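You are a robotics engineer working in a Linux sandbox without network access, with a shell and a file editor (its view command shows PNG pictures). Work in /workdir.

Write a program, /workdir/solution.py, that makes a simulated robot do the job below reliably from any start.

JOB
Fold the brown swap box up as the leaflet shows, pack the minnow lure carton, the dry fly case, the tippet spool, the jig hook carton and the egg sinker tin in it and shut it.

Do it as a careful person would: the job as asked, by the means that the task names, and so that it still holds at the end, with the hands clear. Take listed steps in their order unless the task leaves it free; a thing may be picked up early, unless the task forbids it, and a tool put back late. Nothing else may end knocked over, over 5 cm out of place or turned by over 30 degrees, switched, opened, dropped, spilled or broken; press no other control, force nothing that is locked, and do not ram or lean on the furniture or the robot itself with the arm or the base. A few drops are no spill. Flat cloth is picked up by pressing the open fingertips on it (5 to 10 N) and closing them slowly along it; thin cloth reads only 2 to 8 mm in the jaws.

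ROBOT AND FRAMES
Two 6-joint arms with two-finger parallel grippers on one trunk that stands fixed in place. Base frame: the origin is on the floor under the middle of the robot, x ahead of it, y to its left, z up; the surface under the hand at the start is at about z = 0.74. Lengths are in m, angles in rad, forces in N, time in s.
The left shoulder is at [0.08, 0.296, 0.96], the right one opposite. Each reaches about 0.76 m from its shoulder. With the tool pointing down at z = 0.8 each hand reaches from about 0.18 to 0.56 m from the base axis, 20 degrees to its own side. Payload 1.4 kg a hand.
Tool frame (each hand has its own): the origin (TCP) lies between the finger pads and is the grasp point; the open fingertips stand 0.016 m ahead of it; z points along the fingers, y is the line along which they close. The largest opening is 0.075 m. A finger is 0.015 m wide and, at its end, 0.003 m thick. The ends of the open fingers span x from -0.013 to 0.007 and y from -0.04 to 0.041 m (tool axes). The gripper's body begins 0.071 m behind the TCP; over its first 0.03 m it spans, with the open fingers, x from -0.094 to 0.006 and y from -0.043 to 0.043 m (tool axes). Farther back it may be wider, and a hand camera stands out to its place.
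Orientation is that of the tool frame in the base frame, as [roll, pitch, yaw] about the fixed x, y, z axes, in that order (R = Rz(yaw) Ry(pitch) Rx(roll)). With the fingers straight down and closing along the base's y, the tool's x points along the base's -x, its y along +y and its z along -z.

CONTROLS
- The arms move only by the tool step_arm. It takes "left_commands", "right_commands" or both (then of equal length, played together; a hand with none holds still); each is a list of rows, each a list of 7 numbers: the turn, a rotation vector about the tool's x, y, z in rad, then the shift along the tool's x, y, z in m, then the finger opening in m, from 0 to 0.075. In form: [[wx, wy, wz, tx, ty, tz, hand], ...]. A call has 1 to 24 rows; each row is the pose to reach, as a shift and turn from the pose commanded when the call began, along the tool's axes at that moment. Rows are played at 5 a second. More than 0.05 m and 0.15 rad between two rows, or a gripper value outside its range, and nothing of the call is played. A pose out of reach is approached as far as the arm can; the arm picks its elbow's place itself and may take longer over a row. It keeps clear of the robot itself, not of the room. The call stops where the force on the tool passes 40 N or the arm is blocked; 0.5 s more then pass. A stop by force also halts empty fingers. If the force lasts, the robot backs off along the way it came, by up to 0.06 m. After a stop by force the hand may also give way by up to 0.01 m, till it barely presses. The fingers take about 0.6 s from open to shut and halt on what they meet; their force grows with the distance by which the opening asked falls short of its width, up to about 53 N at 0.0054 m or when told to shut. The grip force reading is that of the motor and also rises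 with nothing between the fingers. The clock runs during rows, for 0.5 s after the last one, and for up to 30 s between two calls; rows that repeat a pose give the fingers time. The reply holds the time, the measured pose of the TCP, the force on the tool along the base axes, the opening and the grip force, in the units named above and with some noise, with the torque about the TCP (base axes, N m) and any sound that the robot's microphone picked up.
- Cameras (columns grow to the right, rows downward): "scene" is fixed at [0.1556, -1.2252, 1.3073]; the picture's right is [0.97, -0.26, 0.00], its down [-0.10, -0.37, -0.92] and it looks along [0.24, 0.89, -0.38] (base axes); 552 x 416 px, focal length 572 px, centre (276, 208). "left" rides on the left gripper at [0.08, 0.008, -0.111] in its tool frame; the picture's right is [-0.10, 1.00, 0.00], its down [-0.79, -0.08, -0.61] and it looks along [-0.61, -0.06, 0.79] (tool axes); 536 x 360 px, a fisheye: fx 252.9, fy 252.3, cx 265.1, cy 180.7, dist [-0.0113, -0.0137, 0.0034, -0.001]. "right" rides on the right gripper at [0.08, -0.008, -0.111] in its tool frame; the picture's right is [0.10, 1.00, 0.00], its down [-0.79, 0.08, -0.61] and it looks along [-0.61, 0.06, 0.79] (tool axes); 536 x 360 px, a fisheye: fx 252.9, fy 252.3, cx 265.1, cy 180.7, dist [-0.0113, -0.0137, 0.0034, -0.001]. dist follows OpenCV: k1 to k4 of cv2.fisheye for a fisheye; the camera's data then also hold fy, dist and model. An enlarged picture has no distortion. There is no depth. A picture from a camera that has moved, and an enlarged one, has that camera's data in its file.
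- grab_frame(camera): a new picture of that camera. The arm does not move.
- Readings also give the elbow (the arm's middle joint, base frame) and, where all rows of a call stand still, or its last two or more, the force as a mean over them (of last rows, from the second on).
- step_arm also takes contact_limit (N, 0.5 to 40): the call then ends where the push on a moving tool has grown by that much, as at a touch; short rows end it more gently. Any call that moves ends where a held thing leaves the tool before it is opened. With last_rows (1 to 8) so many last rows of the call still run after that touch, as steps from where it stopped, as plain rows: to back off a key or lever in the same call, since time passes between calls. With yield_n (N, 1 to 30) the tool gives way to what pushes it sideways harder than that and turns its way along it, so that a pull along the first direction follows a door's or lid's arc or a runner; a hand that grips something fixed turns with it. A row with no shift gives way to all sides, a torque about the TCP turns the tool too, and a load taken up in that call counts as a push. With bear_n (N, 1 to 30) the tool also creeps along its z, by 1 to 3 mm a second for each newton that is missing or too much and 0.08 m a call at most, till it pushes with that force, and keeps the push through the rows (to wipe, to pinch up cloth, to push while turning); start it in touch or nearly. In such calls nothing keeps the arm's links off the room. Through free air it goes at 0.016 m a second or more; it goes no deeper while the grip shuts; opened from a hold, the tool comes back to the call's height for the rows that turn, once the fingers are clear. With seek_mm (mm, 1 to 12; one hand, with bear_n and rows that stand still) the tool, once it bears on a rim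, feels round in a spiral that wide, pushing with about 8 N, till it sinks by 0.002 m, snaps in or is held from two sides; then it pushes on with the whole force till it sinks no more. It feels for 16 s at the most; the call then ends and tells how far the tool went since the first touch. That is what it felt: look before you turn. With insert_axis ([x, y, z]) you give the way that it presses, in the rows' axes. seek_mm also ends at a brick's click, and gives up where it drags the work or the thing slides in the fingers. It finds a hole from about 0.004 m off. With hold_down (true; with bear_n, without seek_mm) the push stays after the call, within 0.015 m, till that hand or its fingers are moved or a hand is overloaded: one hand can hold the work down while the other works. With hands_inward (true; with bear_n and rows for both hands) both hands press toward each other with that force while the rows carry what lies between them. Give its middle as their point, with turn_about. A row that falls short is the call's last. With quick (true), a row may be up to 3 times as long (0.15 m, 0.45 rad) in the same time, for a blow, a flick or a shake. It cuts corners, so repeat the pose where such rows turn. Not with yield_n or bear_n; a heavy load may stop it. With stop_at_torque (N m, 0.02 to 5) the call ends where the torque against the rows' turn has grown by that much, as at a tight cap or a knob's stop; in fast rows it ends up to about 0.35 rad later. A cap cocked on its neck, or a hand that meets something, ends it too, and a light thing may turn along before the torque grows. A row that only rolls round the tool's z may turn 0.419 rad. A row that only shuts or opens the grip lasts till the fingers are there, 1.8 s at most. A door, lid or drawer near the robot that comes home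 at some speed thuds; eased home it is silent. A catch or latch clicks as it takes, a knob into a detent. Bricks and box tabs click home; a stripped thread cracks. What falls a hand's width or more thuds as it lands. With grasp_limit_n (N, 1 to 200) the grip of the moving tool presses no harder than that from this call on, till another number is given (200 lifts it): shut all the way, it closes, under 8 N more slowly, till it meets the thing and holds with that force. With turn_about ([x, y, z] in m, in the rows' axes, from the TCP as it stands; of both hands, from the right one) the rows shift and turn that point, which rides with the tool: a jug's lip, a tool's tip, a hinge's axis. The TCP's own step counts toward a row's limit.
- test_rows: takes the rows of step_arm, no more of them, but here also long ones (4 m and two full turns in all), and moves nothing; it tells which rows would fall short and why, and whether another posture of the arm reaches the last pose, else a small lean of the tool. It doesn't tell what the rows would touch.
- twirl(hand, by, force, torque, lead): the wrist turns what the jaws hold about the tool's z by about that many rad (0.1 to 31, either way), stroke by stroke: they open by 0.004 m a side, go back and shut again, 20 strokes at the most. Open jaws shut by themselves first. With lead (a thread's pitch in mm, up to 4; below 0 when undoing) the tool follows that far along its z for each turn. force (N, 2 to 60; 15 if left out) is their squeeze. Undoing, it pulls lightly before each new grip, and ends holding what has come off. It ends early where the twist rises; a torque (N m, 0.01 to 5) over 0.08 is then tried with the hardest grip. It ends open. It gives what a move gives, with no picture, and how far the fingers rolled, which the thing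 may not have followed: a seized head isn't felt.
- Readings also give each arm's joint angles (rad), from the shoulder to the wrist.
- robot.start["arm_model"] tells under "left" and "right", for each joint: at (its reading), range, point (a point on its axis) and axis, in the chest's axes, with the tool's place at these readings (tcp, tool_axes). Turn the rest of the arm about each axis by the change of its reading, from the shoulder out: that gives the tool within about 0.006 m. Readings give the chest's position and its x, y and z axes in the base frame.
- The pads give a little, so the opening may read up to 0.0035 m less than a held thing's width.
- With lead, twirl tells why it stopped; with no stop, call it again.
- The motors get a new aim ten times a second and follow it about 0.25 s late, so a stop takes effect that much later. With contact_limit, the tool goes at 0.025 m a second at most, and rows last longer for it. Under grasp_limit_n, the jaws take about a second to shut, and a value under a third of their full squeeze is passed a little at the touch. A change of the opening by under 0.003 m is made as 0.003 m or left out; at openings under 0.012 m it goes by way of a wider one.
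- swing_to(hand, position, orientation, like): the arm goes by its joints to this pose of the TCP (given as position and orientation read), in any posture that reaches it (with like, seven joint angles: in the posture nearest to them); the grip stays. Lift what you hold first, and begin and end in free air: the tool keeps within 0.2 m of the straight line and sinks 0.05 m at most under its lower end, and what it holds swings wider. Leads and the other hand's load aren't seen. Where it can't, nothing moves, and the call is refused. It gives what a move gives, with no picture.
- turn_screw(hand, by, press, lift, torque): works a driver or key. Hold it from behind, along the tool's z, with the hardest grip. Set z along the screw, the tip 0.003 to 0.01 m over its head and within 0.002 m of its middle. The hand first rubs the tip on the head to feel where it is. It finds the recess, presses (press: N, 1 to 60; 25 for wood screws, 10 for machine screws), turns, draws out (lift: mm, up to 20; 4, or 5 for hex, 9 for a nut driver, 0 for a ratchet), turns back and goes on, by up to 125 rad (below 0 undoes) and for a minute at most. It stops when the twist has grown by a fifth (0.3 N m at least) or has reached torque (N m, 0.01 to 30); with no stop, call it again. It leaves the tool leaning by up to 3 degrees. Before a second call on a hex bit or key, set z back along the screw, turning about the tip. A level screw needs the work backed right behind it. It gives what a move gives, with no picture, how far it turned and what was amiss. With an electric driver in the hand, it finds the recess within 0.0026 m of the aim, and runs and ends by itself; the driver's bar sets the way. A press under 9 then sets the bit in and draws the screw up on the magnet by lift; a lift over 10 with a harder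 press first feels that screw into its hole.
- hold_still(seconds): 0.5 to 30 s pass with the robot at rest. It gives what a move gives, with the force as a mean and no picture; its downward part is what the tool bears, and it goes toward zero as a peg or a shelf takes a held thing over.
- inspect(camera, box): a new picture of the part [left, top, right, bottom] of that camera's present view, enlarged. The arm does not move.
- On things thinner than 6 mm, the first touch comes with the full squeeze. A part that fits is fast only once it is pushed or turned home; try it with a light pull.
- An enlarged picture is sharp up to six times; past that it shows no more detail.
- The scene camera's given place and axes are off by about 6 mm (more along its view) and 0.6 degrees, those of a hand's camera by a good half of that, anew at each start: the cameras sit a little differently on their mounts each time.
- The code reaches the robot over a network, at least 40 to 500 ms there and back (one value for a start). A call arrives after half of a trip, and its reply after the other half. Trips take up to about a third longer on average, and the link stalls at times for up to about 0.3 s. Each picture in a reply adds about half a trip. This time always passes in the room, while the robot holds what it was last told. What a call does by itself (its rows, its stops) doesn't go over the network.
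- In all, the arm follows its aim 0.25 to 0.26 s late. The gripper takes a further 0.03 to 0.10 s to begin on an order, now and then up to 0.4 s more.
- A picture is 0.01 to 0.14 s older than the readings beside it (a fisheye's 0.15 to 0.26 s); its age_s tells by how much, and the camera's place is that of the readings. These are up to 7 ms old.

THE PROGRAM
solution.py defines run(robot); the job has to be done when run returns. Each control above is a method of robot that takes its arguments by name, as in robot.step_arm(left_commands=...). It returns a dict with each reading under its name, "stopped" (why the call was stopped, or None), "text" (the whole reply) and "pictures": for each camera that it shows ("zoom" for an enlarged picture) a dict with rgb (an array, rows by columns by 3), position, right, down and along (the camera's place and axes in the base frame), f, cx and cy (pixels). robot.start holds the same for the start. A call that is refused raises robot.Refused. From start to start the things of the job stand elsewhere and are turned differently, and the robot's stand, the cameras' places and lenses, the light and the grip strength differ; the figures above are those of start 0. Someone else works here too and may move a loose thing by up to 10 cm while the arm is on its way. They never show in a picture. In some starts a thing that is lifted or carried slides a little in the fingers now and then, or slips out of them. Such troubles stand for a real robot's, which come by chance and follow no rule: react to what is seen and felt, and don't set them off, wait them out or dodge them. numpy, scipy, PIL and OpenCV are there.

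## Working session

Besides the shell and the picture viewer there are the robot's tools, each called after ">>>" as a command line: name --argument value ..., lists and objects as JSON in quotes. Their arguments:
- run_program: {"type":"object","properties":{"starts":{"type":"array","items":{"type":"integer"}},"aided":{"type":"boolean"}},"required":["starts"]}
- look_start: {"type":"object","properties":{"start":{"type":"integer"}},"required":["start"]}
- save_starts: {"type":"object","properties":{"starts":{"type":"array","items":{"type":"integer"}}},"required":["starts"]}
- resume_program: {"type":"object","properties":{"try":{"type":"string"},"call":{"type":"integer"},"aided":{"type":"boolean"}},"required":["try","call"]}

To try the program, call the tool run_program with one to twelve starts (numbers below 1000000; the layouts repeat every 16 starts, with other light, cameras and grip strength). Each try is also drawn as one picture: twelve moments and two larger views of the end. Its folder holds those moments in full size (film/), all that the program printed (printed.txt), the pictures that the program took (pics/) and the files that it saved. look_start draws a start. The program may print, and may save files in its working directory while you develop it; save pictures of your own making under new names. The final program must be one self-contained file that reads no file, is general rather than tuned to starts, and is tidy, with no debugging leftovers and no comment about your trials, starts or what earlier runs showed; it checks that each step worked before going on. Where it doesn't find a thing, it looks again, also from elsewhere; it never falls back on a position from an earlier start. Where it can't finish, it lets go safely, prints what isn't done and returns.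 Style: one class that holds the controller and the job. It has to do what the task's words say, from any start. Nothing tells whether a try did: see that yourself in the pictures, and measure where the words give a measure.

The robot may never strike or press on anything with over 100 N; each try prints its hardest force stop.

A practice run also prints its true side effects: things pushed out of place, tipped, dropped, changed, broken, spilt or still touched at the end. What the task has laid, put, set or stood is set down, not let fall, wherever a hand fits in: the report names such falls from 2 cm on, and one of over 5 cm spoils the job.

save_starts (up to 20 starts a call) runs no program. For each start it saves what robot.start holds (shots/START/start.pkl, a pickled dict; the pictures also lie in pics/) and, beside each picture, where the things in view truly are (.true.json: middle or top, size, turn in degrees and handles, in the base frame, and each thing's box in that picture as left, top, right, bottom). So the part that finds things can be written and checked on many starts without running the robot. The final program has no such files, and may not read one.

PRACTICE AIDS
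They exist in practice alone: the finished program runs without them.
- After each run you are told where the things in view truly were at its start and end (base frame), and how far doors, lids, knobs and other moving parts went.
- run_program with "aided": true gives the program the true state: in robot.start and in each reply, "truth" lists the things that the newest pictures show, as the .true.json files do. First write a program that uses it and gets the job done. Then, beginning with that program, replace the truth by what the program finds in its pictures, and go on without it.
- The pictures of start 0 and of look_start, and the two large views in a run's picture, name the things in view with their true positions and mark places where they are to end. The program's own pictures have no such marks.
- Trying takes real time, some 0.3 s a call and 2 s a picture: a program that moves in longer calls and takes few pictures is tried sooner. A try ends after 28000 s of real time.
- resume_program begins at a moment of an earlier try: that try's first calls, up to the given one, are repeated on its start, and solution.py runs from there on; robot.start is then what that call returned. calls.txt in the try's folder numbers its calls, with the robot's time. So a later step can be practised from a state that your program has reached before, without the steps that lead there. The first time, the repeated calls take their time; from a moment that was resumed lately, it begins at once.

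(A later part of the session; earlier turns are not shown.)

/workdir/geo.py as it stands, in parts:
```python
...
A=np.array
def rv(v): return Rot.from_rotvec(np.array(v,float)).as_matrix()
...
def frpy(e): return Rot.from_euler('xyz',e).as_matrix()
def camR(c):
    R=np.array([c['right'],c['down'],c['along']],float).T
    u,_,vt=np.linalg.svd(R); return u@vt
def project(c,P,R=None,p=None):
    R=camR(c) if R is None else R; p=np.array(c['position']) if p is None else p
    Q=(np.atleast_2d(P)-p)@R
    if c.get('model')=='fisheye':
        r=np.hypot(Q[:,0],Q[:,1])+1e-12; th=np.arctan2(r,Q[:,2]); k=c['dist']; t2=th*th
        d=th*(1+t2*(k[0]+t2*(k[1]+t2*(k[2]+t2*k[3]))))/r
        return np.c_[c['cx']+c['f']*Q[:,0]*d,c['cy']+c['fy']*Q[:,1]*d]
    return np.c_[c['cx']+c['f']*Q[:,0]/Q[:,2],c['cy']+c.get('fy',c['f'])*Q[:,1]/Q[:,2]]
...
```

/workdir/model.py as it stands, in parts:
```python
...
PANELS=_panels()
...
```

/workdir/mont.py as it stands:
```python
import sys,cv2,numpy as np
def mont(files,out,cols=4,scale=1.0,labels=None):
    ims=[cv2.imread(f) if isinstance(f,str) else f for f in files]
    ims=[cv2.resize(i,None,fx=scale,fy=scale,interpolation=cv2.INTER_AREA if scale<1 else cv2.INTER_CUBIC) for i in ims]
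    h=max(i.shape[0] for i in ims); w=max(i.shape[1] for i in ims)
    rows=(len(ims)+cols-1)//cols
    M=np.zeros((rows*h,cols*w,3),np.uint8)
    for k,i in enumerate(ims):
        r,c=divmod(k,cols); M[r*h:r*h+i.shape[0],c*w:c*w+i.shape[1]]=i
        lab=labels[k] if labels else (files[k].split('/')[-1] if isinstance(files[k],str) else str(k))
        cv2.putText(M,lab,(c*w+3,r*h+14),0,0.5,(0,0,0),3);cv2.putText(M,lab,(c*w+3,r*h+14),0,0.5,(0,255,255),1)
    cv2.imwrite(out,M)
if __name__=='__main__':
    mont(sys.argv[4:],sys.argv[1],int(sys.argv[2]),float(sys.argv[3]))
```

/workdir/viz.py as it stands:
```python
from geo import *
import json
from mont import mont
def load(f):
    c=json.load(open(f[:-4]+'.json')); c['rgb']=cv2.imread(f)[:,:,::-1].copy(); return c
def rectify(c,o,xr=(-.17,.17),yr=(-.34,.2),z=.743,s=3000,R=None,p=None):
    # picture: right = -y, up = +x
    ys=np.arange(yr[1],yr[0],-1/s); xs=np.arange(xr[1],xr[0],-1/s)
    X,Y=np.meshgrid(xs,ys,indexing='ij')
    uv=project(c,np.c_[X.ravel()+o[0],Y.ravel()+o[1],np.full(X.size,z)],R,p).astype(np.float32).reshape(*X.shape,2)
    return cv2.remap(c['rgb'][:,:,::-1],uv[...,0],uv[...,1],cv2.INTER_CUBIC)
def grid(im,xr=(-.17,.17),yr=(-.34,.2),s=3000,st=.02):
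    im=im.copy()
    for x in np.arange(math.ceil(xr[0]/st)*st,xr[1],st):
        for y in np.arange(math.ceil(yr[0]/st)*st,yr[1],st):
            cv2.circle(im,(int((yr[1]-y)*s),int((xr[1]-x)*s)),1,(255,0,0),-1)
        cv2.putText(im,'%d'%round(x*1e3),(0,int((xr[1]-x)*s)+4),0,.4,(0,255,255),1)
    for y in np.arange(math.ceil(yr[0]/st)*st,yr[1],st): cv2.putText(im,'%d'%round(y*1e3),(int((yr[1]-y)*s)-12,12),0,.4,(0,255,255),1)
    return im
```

```bash
cd /workdir
cat > t6.py <<'E'
exec(open('viz.py').read()); exec(open('model.py').read())
import pickle
ims=[]
for i in range(16):
    s=pickle.load(open(f'shots/{i}/start.pkl','rb'))
    for h in ('left','right'):
        c=s['pictures'][h]; p=A(s[h+'_position']);R=frpy(s[h+'_orientation'])
        if i<5: print(i,h,((c['position']-p)@R*1e3).round(1),(R.T@camR(c))[:,2].round(3),(R.T@camR(c))[:,0].round(3),c['f'],c['cx'],c['cy'],c['dist'],s[h+'_finger_gap'])
        if i<4:
            k=4; im=cv2.resize(c['rgb'][120:260,130:400,::-1],None,fx=k,fy=k,interpolation=cv2.INTER_CUBIC)
            for sg in (1,-1):
                for L in ([[.006,sg*(.0375+t),z] for z,t in((.016,0),(.016,.002),(-.012,.0065),(-.052,.023))],[[x,sg*.0375,z] for x,z in((.006,.016),(-.006,.016),(-.03,-.013),(-.05,-.033))]):
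                    L=A(L); L=np.concatenate([np.linspace(a,b,8) for a,b in zip(L,L[1:])])
                    cv2.polylines(im,[((project(c,L@R.T+p)-[130,120]+.5)*k).astype(np.int32)],False,(0,0,255),1)
            ims.append(im)
mont(ims[:6],'v/a.png',2,.85)
E
python3 t6.py
```

```text
0 left [  81.1    8.1 -110.5] [-0.609 -0.059  0.791] [-0.097  0.995 -0.   ] 252.9 265.1 180.7 [-0.0113 -0.0137  0.0034 -0.001 ] 0.075
0 right [  80.9   -8.7 -111.2] [-0.608  0.06   0.792] [ 0.099  0.995 -0.   ] 252.9 265.1 180.7 [-0.0113 -0.0137  0.0034 -0.001 ] 0.075
1 left [  81.1    7.8 -110.4] [-0.608 -0.059  0.792] [-0.097  0.995 -0.001] 252.9 265.1 180.7 [-0.0113 -0.0137  0.0034 -0.001 ] 0.075
1 right [  81.    -8.8 -111. ] [-0.608  0.061  0.792] [ 0.098  0.995 -0.001] 252.9 265.1 180.7 [-0.0113 -0.0137  0.0034 -0.001 ] 0.075
2 left [  80.9    7.8 -110.2] [-0.609 -0.059  0.791] [-0.097  0.995 -0.001] 252.9 265.1 180.7 [-0.0113 -0.0137  0.0034 -0.001 ] 0.075
2 right [  81.3   -8.5 -110.6] [-0.609  0.06   0.791] [ 0.097  0.995 -0.001] 252.9 265.1 180.7 [-0.0113 -0.0137  0.0034 -0.001 ] 0.075
3 left [  81.     7.5 -110.5] [-0.609 -0.058  0.791] [-0.098  0.995 -0.002] 252.9 265.1 180.7 [-0.0113 -0.0137  0.0034 -0.001 ] 0.075
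3 right [  81.1   -8.9 -110.8] [-0.609  0.061  0.791] [ 0.098  0.995 -0.001] 252.9 265.1 180.7 [-0.0113 -0.0137  0.0034 -0.001 ] 0.075
4 left [  81.3    7.9 -110.3] [-0.61 -0.06  0.79] [-0.098  0.995 -0.001] 252.9 265.1 180.7 [-0.0113 -0.0137  0.0034 -0.001 ] 0.075
4 right [  81.2   -9.  -111.1] [-0.609  0.06   0.791] [ 0.097  0.995 -0.001] 252.9 265.1 180.7 [-0.0113 -0.0137  0.0034 -0.001 ] 0.075
```

View /workdir/v/a.png

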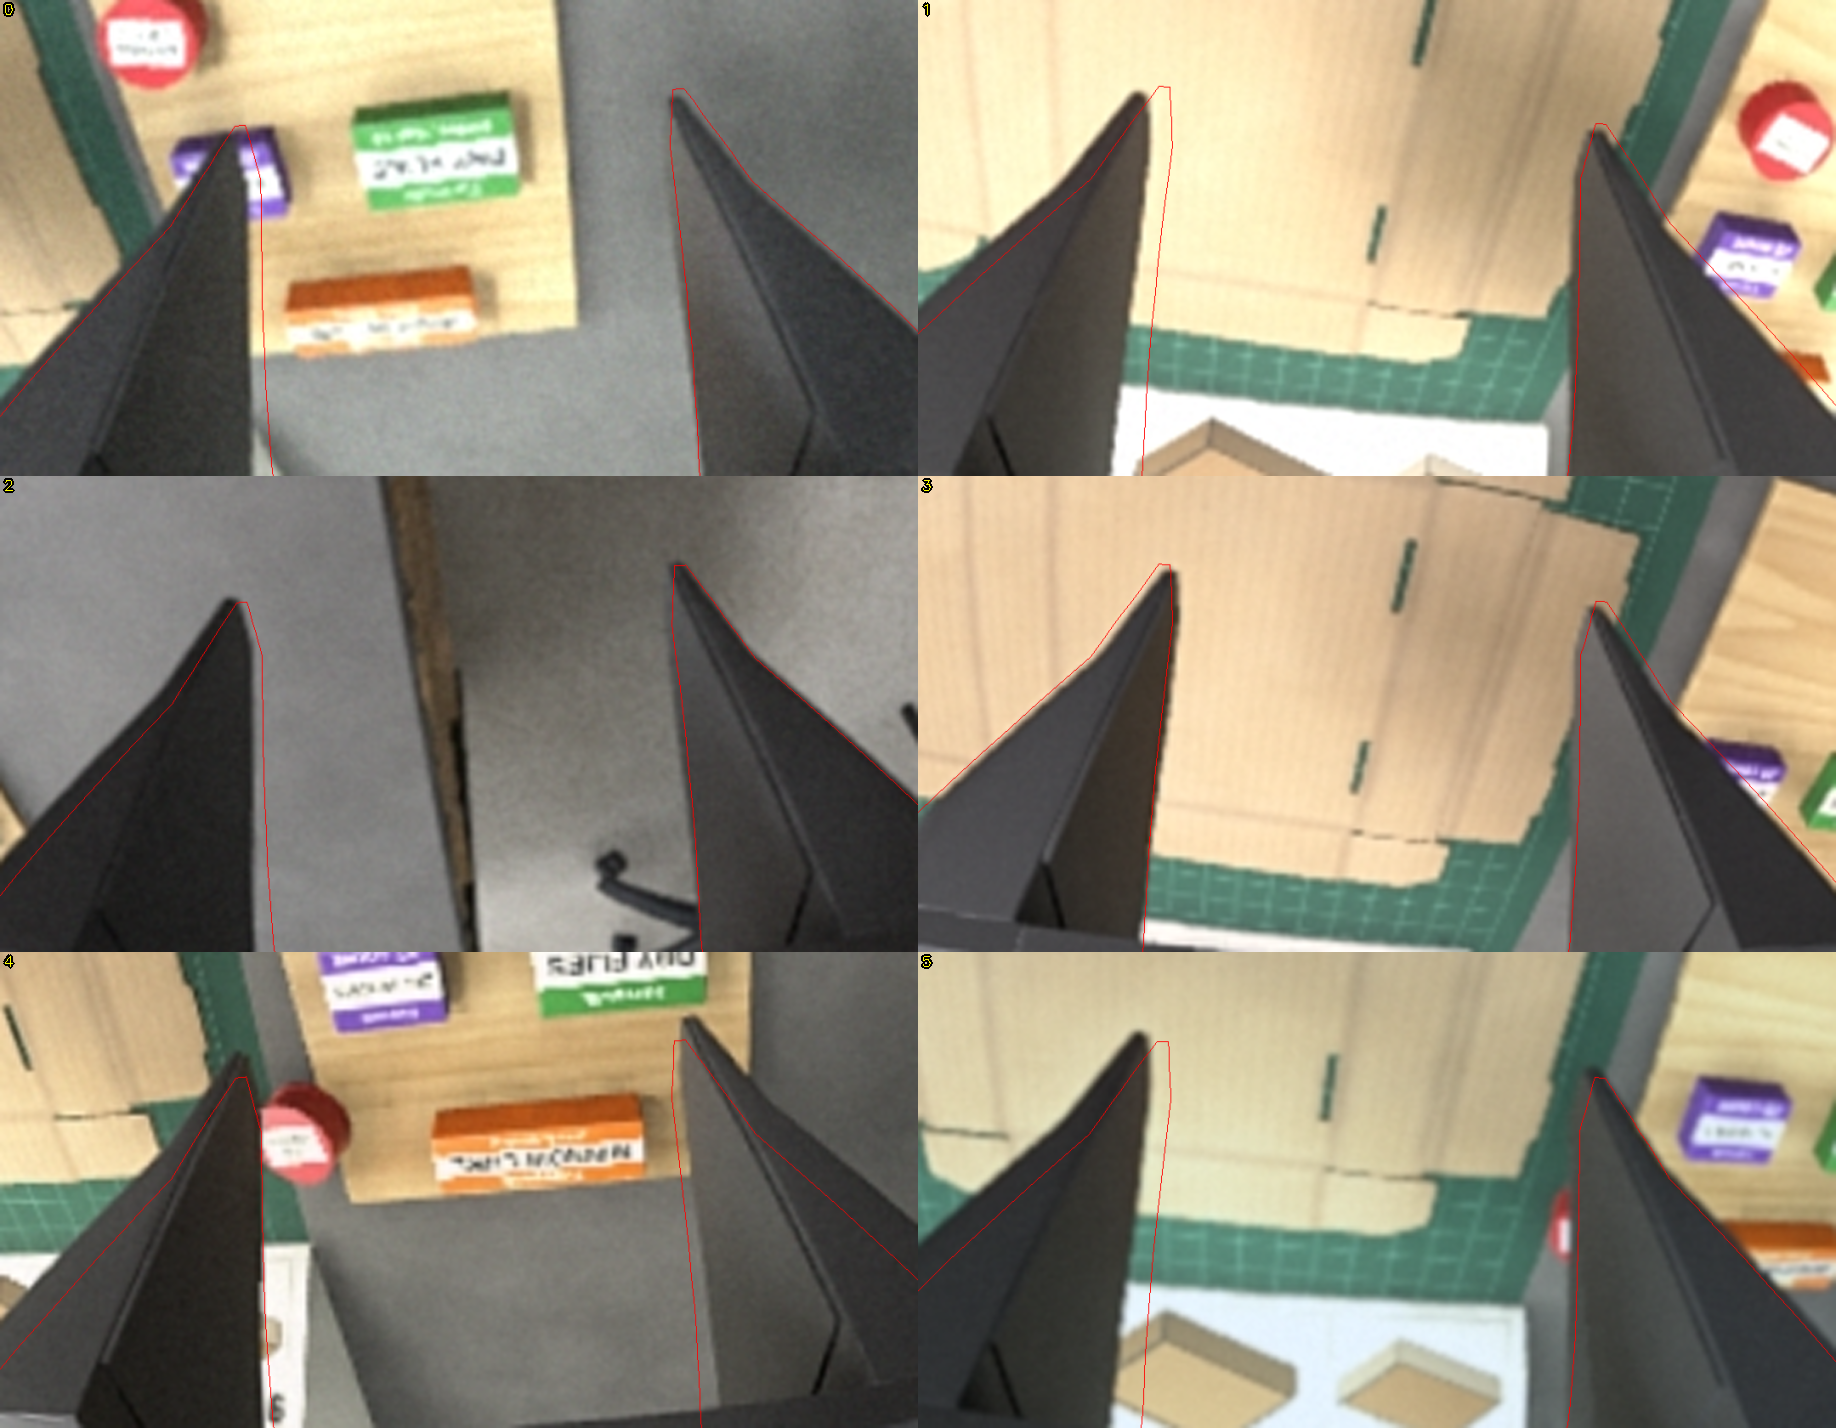

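```bash
cd /workdir; cat > t7.py <<'E'
exec(open('viz.py').read()); exec(open('model.py').read())
import pickle
from scipy import ndimage as ndi
def mount(h):
    s=1 if h=='left' else -1
    z=A([-.6088,-.0598*s,.791]); x=A([-.0976*s,.9952,0]); z/=np.linalg.norm(z); x-=z*(x@z); x/=np.linalg.norm(x)
    return np.c_[x,np.cross(z,x),z],A([.081,.0083*s,-.1107])
ZO=A([13,10,6,2,-2,-6,-10,-16,-22,-28,-34,-40])*1e-3; ZI=A([14,10,6,2,-3,-8,-14,-20,-26,-32])*1e-3
def pts(gap):
    P=[];D=[];T=[];K=[]
    for s in (1,-1):
        for i,z in enumerate(ZO):
            f=lambda z:A([.006,s*(gap/2+np.interp(z,[-.052,-.012,.016],[.023,.0065,.002])),z])
            P.append(f(z));T.append(f(z+1e-3)-f(z-1e-3));D.append([0,s,0]);K.append(i)
        if gap>.05:
          for i,z in enumerate(ZI):
            f=lambda z:A([np.interp(z,[-.033,-.013,.016],[-.05,-.03,-.006]),s*gap/2,z])
            P.append(f(z));T.append(f(z+1e-3)-f(z-1e-3));D.append([0,-s,0]);K.append(len(ZO)+i)
        P.append([.006,s*(gap/2+.0006),.016]);T.append([0,1e-3,0]);D.append([0,0,1]);K.append(len(ZO)+len(ZI))
    return A(P),A(T),A(D,float),A(K)
groups={}
for r in ('007_start15','007_start4'):
    for L in pickle.load(open(f'v/{r}.pkl','rb'))['log']:
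        groups.setdefault((r,L['h']),[]).append((L['g']['pictures'][L['h']],L['r'][L['h']+'_finger_gap']))
for i in range(16):
    s=pickle.load(open(f'shots/{i}/start.pkl','rb'))
    for h in ('left','right'): groups[(i,h)]=[(s['pictures'][h],.075)]
nk=len(ZO)+len(ZI)+1; off=np.zeros(nk); X={g:np.zeros(6) for g in groups}
for it,rng in enumerate((9,5,3,2,2,2)):
    Hs=[];bs=[];Hm=np.zeros((nk,nk));bm=np.zeros(nk); rs=[]
    for g,Ls in groups.items():
        R0,p0=mount(g[1]); J=[];Jo=[];r=[]
        for c,gap in Ls:
            P,T,D,K=pts(gap); P=P+D*off[K,None]
            pr=lambda x,dP=0: project(c,P+dP,R0@rv(x[:3]),p0+x[3:])
            x=X[g];uv=pr(x);t=pr(x,T*.1)-uv;n=np.c_[t[:,1],-t[:,0]];n/=np.linalg.norm(n,axis=1)[:,None]
            jd=((pr(x,D*1e-4)-uv)*n).sum(1)/1e-4; n*=np.sign(jd)[:,None]; jd=np.abs(jd)
            d=np.arange(-rng-3,rng+3.01,.25); W=uv[:,None]+n[:,None]*d[None,:,None]
            prof=ndi.map_coordinates(c['rgb'][...,0].astype(float),[W[...,1],W[...,0]],order=1)
            G=ndi.gaussian_filter1d(prof,3,axis=1,order=1)*4; G[:,np.abs(d)>rng]=0; k=G.argmax(1); v=(G.max(1)>18)&(np.abs(d[k])<rng-.2)
            J.append(A([((pr(x+np.eye(6)[i]*1e-5)-uv)*n).sum(1)/1e-5 for i in range(6)]).T[v]); Jo.append((np.eye(nk)[K]*jd[:,None])[v]); r.append(d[k][v])
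        J=np.concatenate(J);Jo=np.concatenate(Jo);r=np.concatenate(r); w=1/(.4**2+r**2/4 if it>1 else np.ones(len(r)))/len(Ls)**.5; rs.append(r)
        Pi=np.diag([1/.006**2]*3+[1/.002**2]*3)
        Hx=J.T@(J*w[:,None])+Pi; bx=J.T@(w*r)-Pi@X[g]; C=J.T@(Jo*w[:,None])
        Hm+=Jo.T@(Jo*w[:,None])-C.T@np.linalg.solve(Hx,C); bm+=Jo.T@(w*r)-C.T@np.linalg.solve(Hx,bx); Hs.append((g,Hx,bx,C,len(r)))
    do=np.linalg.solve(Hm+np.eye(nk)/.003**2,bm-off/.003**2) if it else np.zeros(nk); off+=do
    for g,Hx,bx,C,n in Hs: X[g]=X[g]+np.linalg.solve(Hx,bx-C@do)
    print(np.concatenate(rs).std())
print((off*1e3).round(2))
for g,Hx,bx,C,n in Hs:
    if n>30 and (g[0] in (4,15) or isinstance(g[0],str) or g[0]<5): print(g,n,np.degrees(X[g][:3]).round(2),(X[g][3:]*1e3).round(1))
XX=A([X[g] for g,*_,n in Hs if n>30]); print(XX.mean(0),XX.std(0))
print('outer',((np.interp(ZO,[-.052,-.012,.016],[.023,.0065,.002])+off[:len(ZO)])*1e3).round(2))
E
python3 t7.py
```

```text
3.96381677380476
1.1494843773922645
0.5170555418694243
0.3030733928474963
0.276998775128668
0.2631579541781198
[-1.71 -0.93 -0.89 -0.82 -0.72 -0.71 -0.62 -1.02 -0.98 -0.95 -0.92 -0.86
  0.11  0.19  0.25  0.31  0.16 -0.09 -0.39 -0.9  -1.38 -1.93 -3.63]
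('007_start15', 'left') 708 [-0.15  0.18 -0.17] [ 0.2 -1.6 -1.4]
('007_start15', 'right') 562 [ 0.25 -0.1   0.18] [-4.9  0.7  5.9]
('007_start4', 'left') 643 [-0.07  0.3  -0.52] [-9.1 -1.8  2.6]
('007_start4', 'right') 641 [-0.28  0.14  0.11] [-7.8  2.6  6.6]
(0, 'left') 34 [0.24 0.7  0.05] [-2.1 -0.4  1.5]
(0, 'right') 36 [-0.03  0.03 -0.1 ] [-3.1  2.6  3.7]
(1, 'left') 37 [ 0.28  0.3  -0.31] [-3.2  0.1 -0.1]
(1, 'right') 35 [ 0.02 -0.01 -0.1 ] [ 2.  -0.5 -5.1]
(2, 'right') 31 [-0.07  0.15  0.18] [-4.3  2.5  1.7]
(3, 'right') 43 [-0.05 -0.26 -0.04] [ 1.  -4.  -0.8]
(4, 'right') 38 [-0.02  0.18  0.18] [-8.2  2.5  6.1]
(15, 'left') 40 [ 0.05  0.3  -0.14] [ 0.1 -1.8 -2. ]
(15, 'right') 35 [0.3  0.05 0.17] [-5.   0.3  5.8]
[-0.00031617  0.00255712 -0.00058843 -0.00343301 -0.0001394   0.00178112] [0.00291384 0.00351325 0.00316845 0.00285255 0.00207866 0.00294836]
outer [ 0.77  2.03  2.71  3.43  4.17  4.83  5.55  7.13  9.65 12.15 14.66 17.19]
```

```bash
cd /workdir; python3 - <<'E'
s=open('t7.py').read()
s=s.replace("        groups.setdefault((r","        if L['r'][L['h']+'_finger_gap']>.05: groups.setdefault((r")
s=s.replace("Hx=J.T@(J*w[:,None])+Pi; bx=J.T@(w*r)-Pi@X[g]","""m={('007_start15','left'):(2.1,-2.5),('007_start15','right'):(-3.3,3.),('007_start4','left'):(-8,.55),('007_start4','right'):(-6.2,5.4)}.get(g); X0=np.zeros(6); Pi=np.diag([1/.005**2]*3+[1/.0035**2]*3)
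        if m: X0[3],X0[5]=A(m)*1e-3; Pi[3,3]=Pi[5,5]=1/.0006**2
        Hx=J.T@(J*w[:,None])+Pi; bx=J.T@(w*r)-Pi@(X[g]-X0)""")
s=s.replace("P.append([.006,s*(gap/2+.0006),.016])","P.append([.005,s*(gap/2+.001),.015])")
open('t7.py','w').write(s)
E
python3 t7.py
```

```text
4.033806195646771
1.4846199376570408
0.48449180843503
0.25203421790826946
0.24728560363935065
0.23846007747489492
[ 0.53  0.56  0.64  0.7   0.77  0.83  0.93  0.89  0.92  0.98  0.99  1.03
 -0.49 -0.45 -0.38 -0.34 -0.51 -0.74 -1.08 -1.56 -2.04 -2.55  0.75]
('007_start15', 'left') 386 [-0.06 -0.07 -0.1 ] [ 2.2 -0.7 -3.1]
('007_start15', 'right') 283 [0.42 0.17 0.12] [-3.2 -0.1  4.3]
('007_start4', 'left') 247 [ 0.07  0.07 -0.39] [-7.4 -1.   0.8]
('007_start4', 'right') 361 [-0.23  0.23  0.09] [-6.   2.2  5.2]
(0, 'left') 32 [0.23 0.4  0.08] [-0.1  0.6  0.1]
(0, 'right') 36 [-0.12  0.06 -0.07] [-0.9  2.4  2.6]
(1, 'left') 38 [ 0.11  0.14 -0.31] [-0.8  0.7 -1.4]
(1, 'right') 36 [ 0.    0.09 -0.06] [ 4.3 -0.9 -6.8]
(3, 'left') 33 [0.11 0.25 0.1 ] [-2.3 -0.7 -1.6]
(3, 'right') 43 [-0.01  0.   -0.07] [ 3.  -5.  -2.2]
(4, 'right') 36 [-0.18  0.21  0.15] [-6.1  2.2  5.1]
(15, 'left') 39 [ 0.03  0.09 -0.13] [ 2.1 -1.2 -3.1]
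(15, 'right') 35 [0.32 0.17 0.15] [-3.  -0.2  4.5]
[ 7.00065582e-05  2.29712819e-03 -6.27885816e-04 -1.40529273e-03
 -2.35917579e-04  3.59741119e-04] [0.00265876 0.00185409 0.00290321 0.00292484 0.00201012 0.00305723]
outer [ 3.02  3.53  4.24  4.95  5.66  6.37  7.11  9.04 11.55 14.08 16.56 19.08]
```

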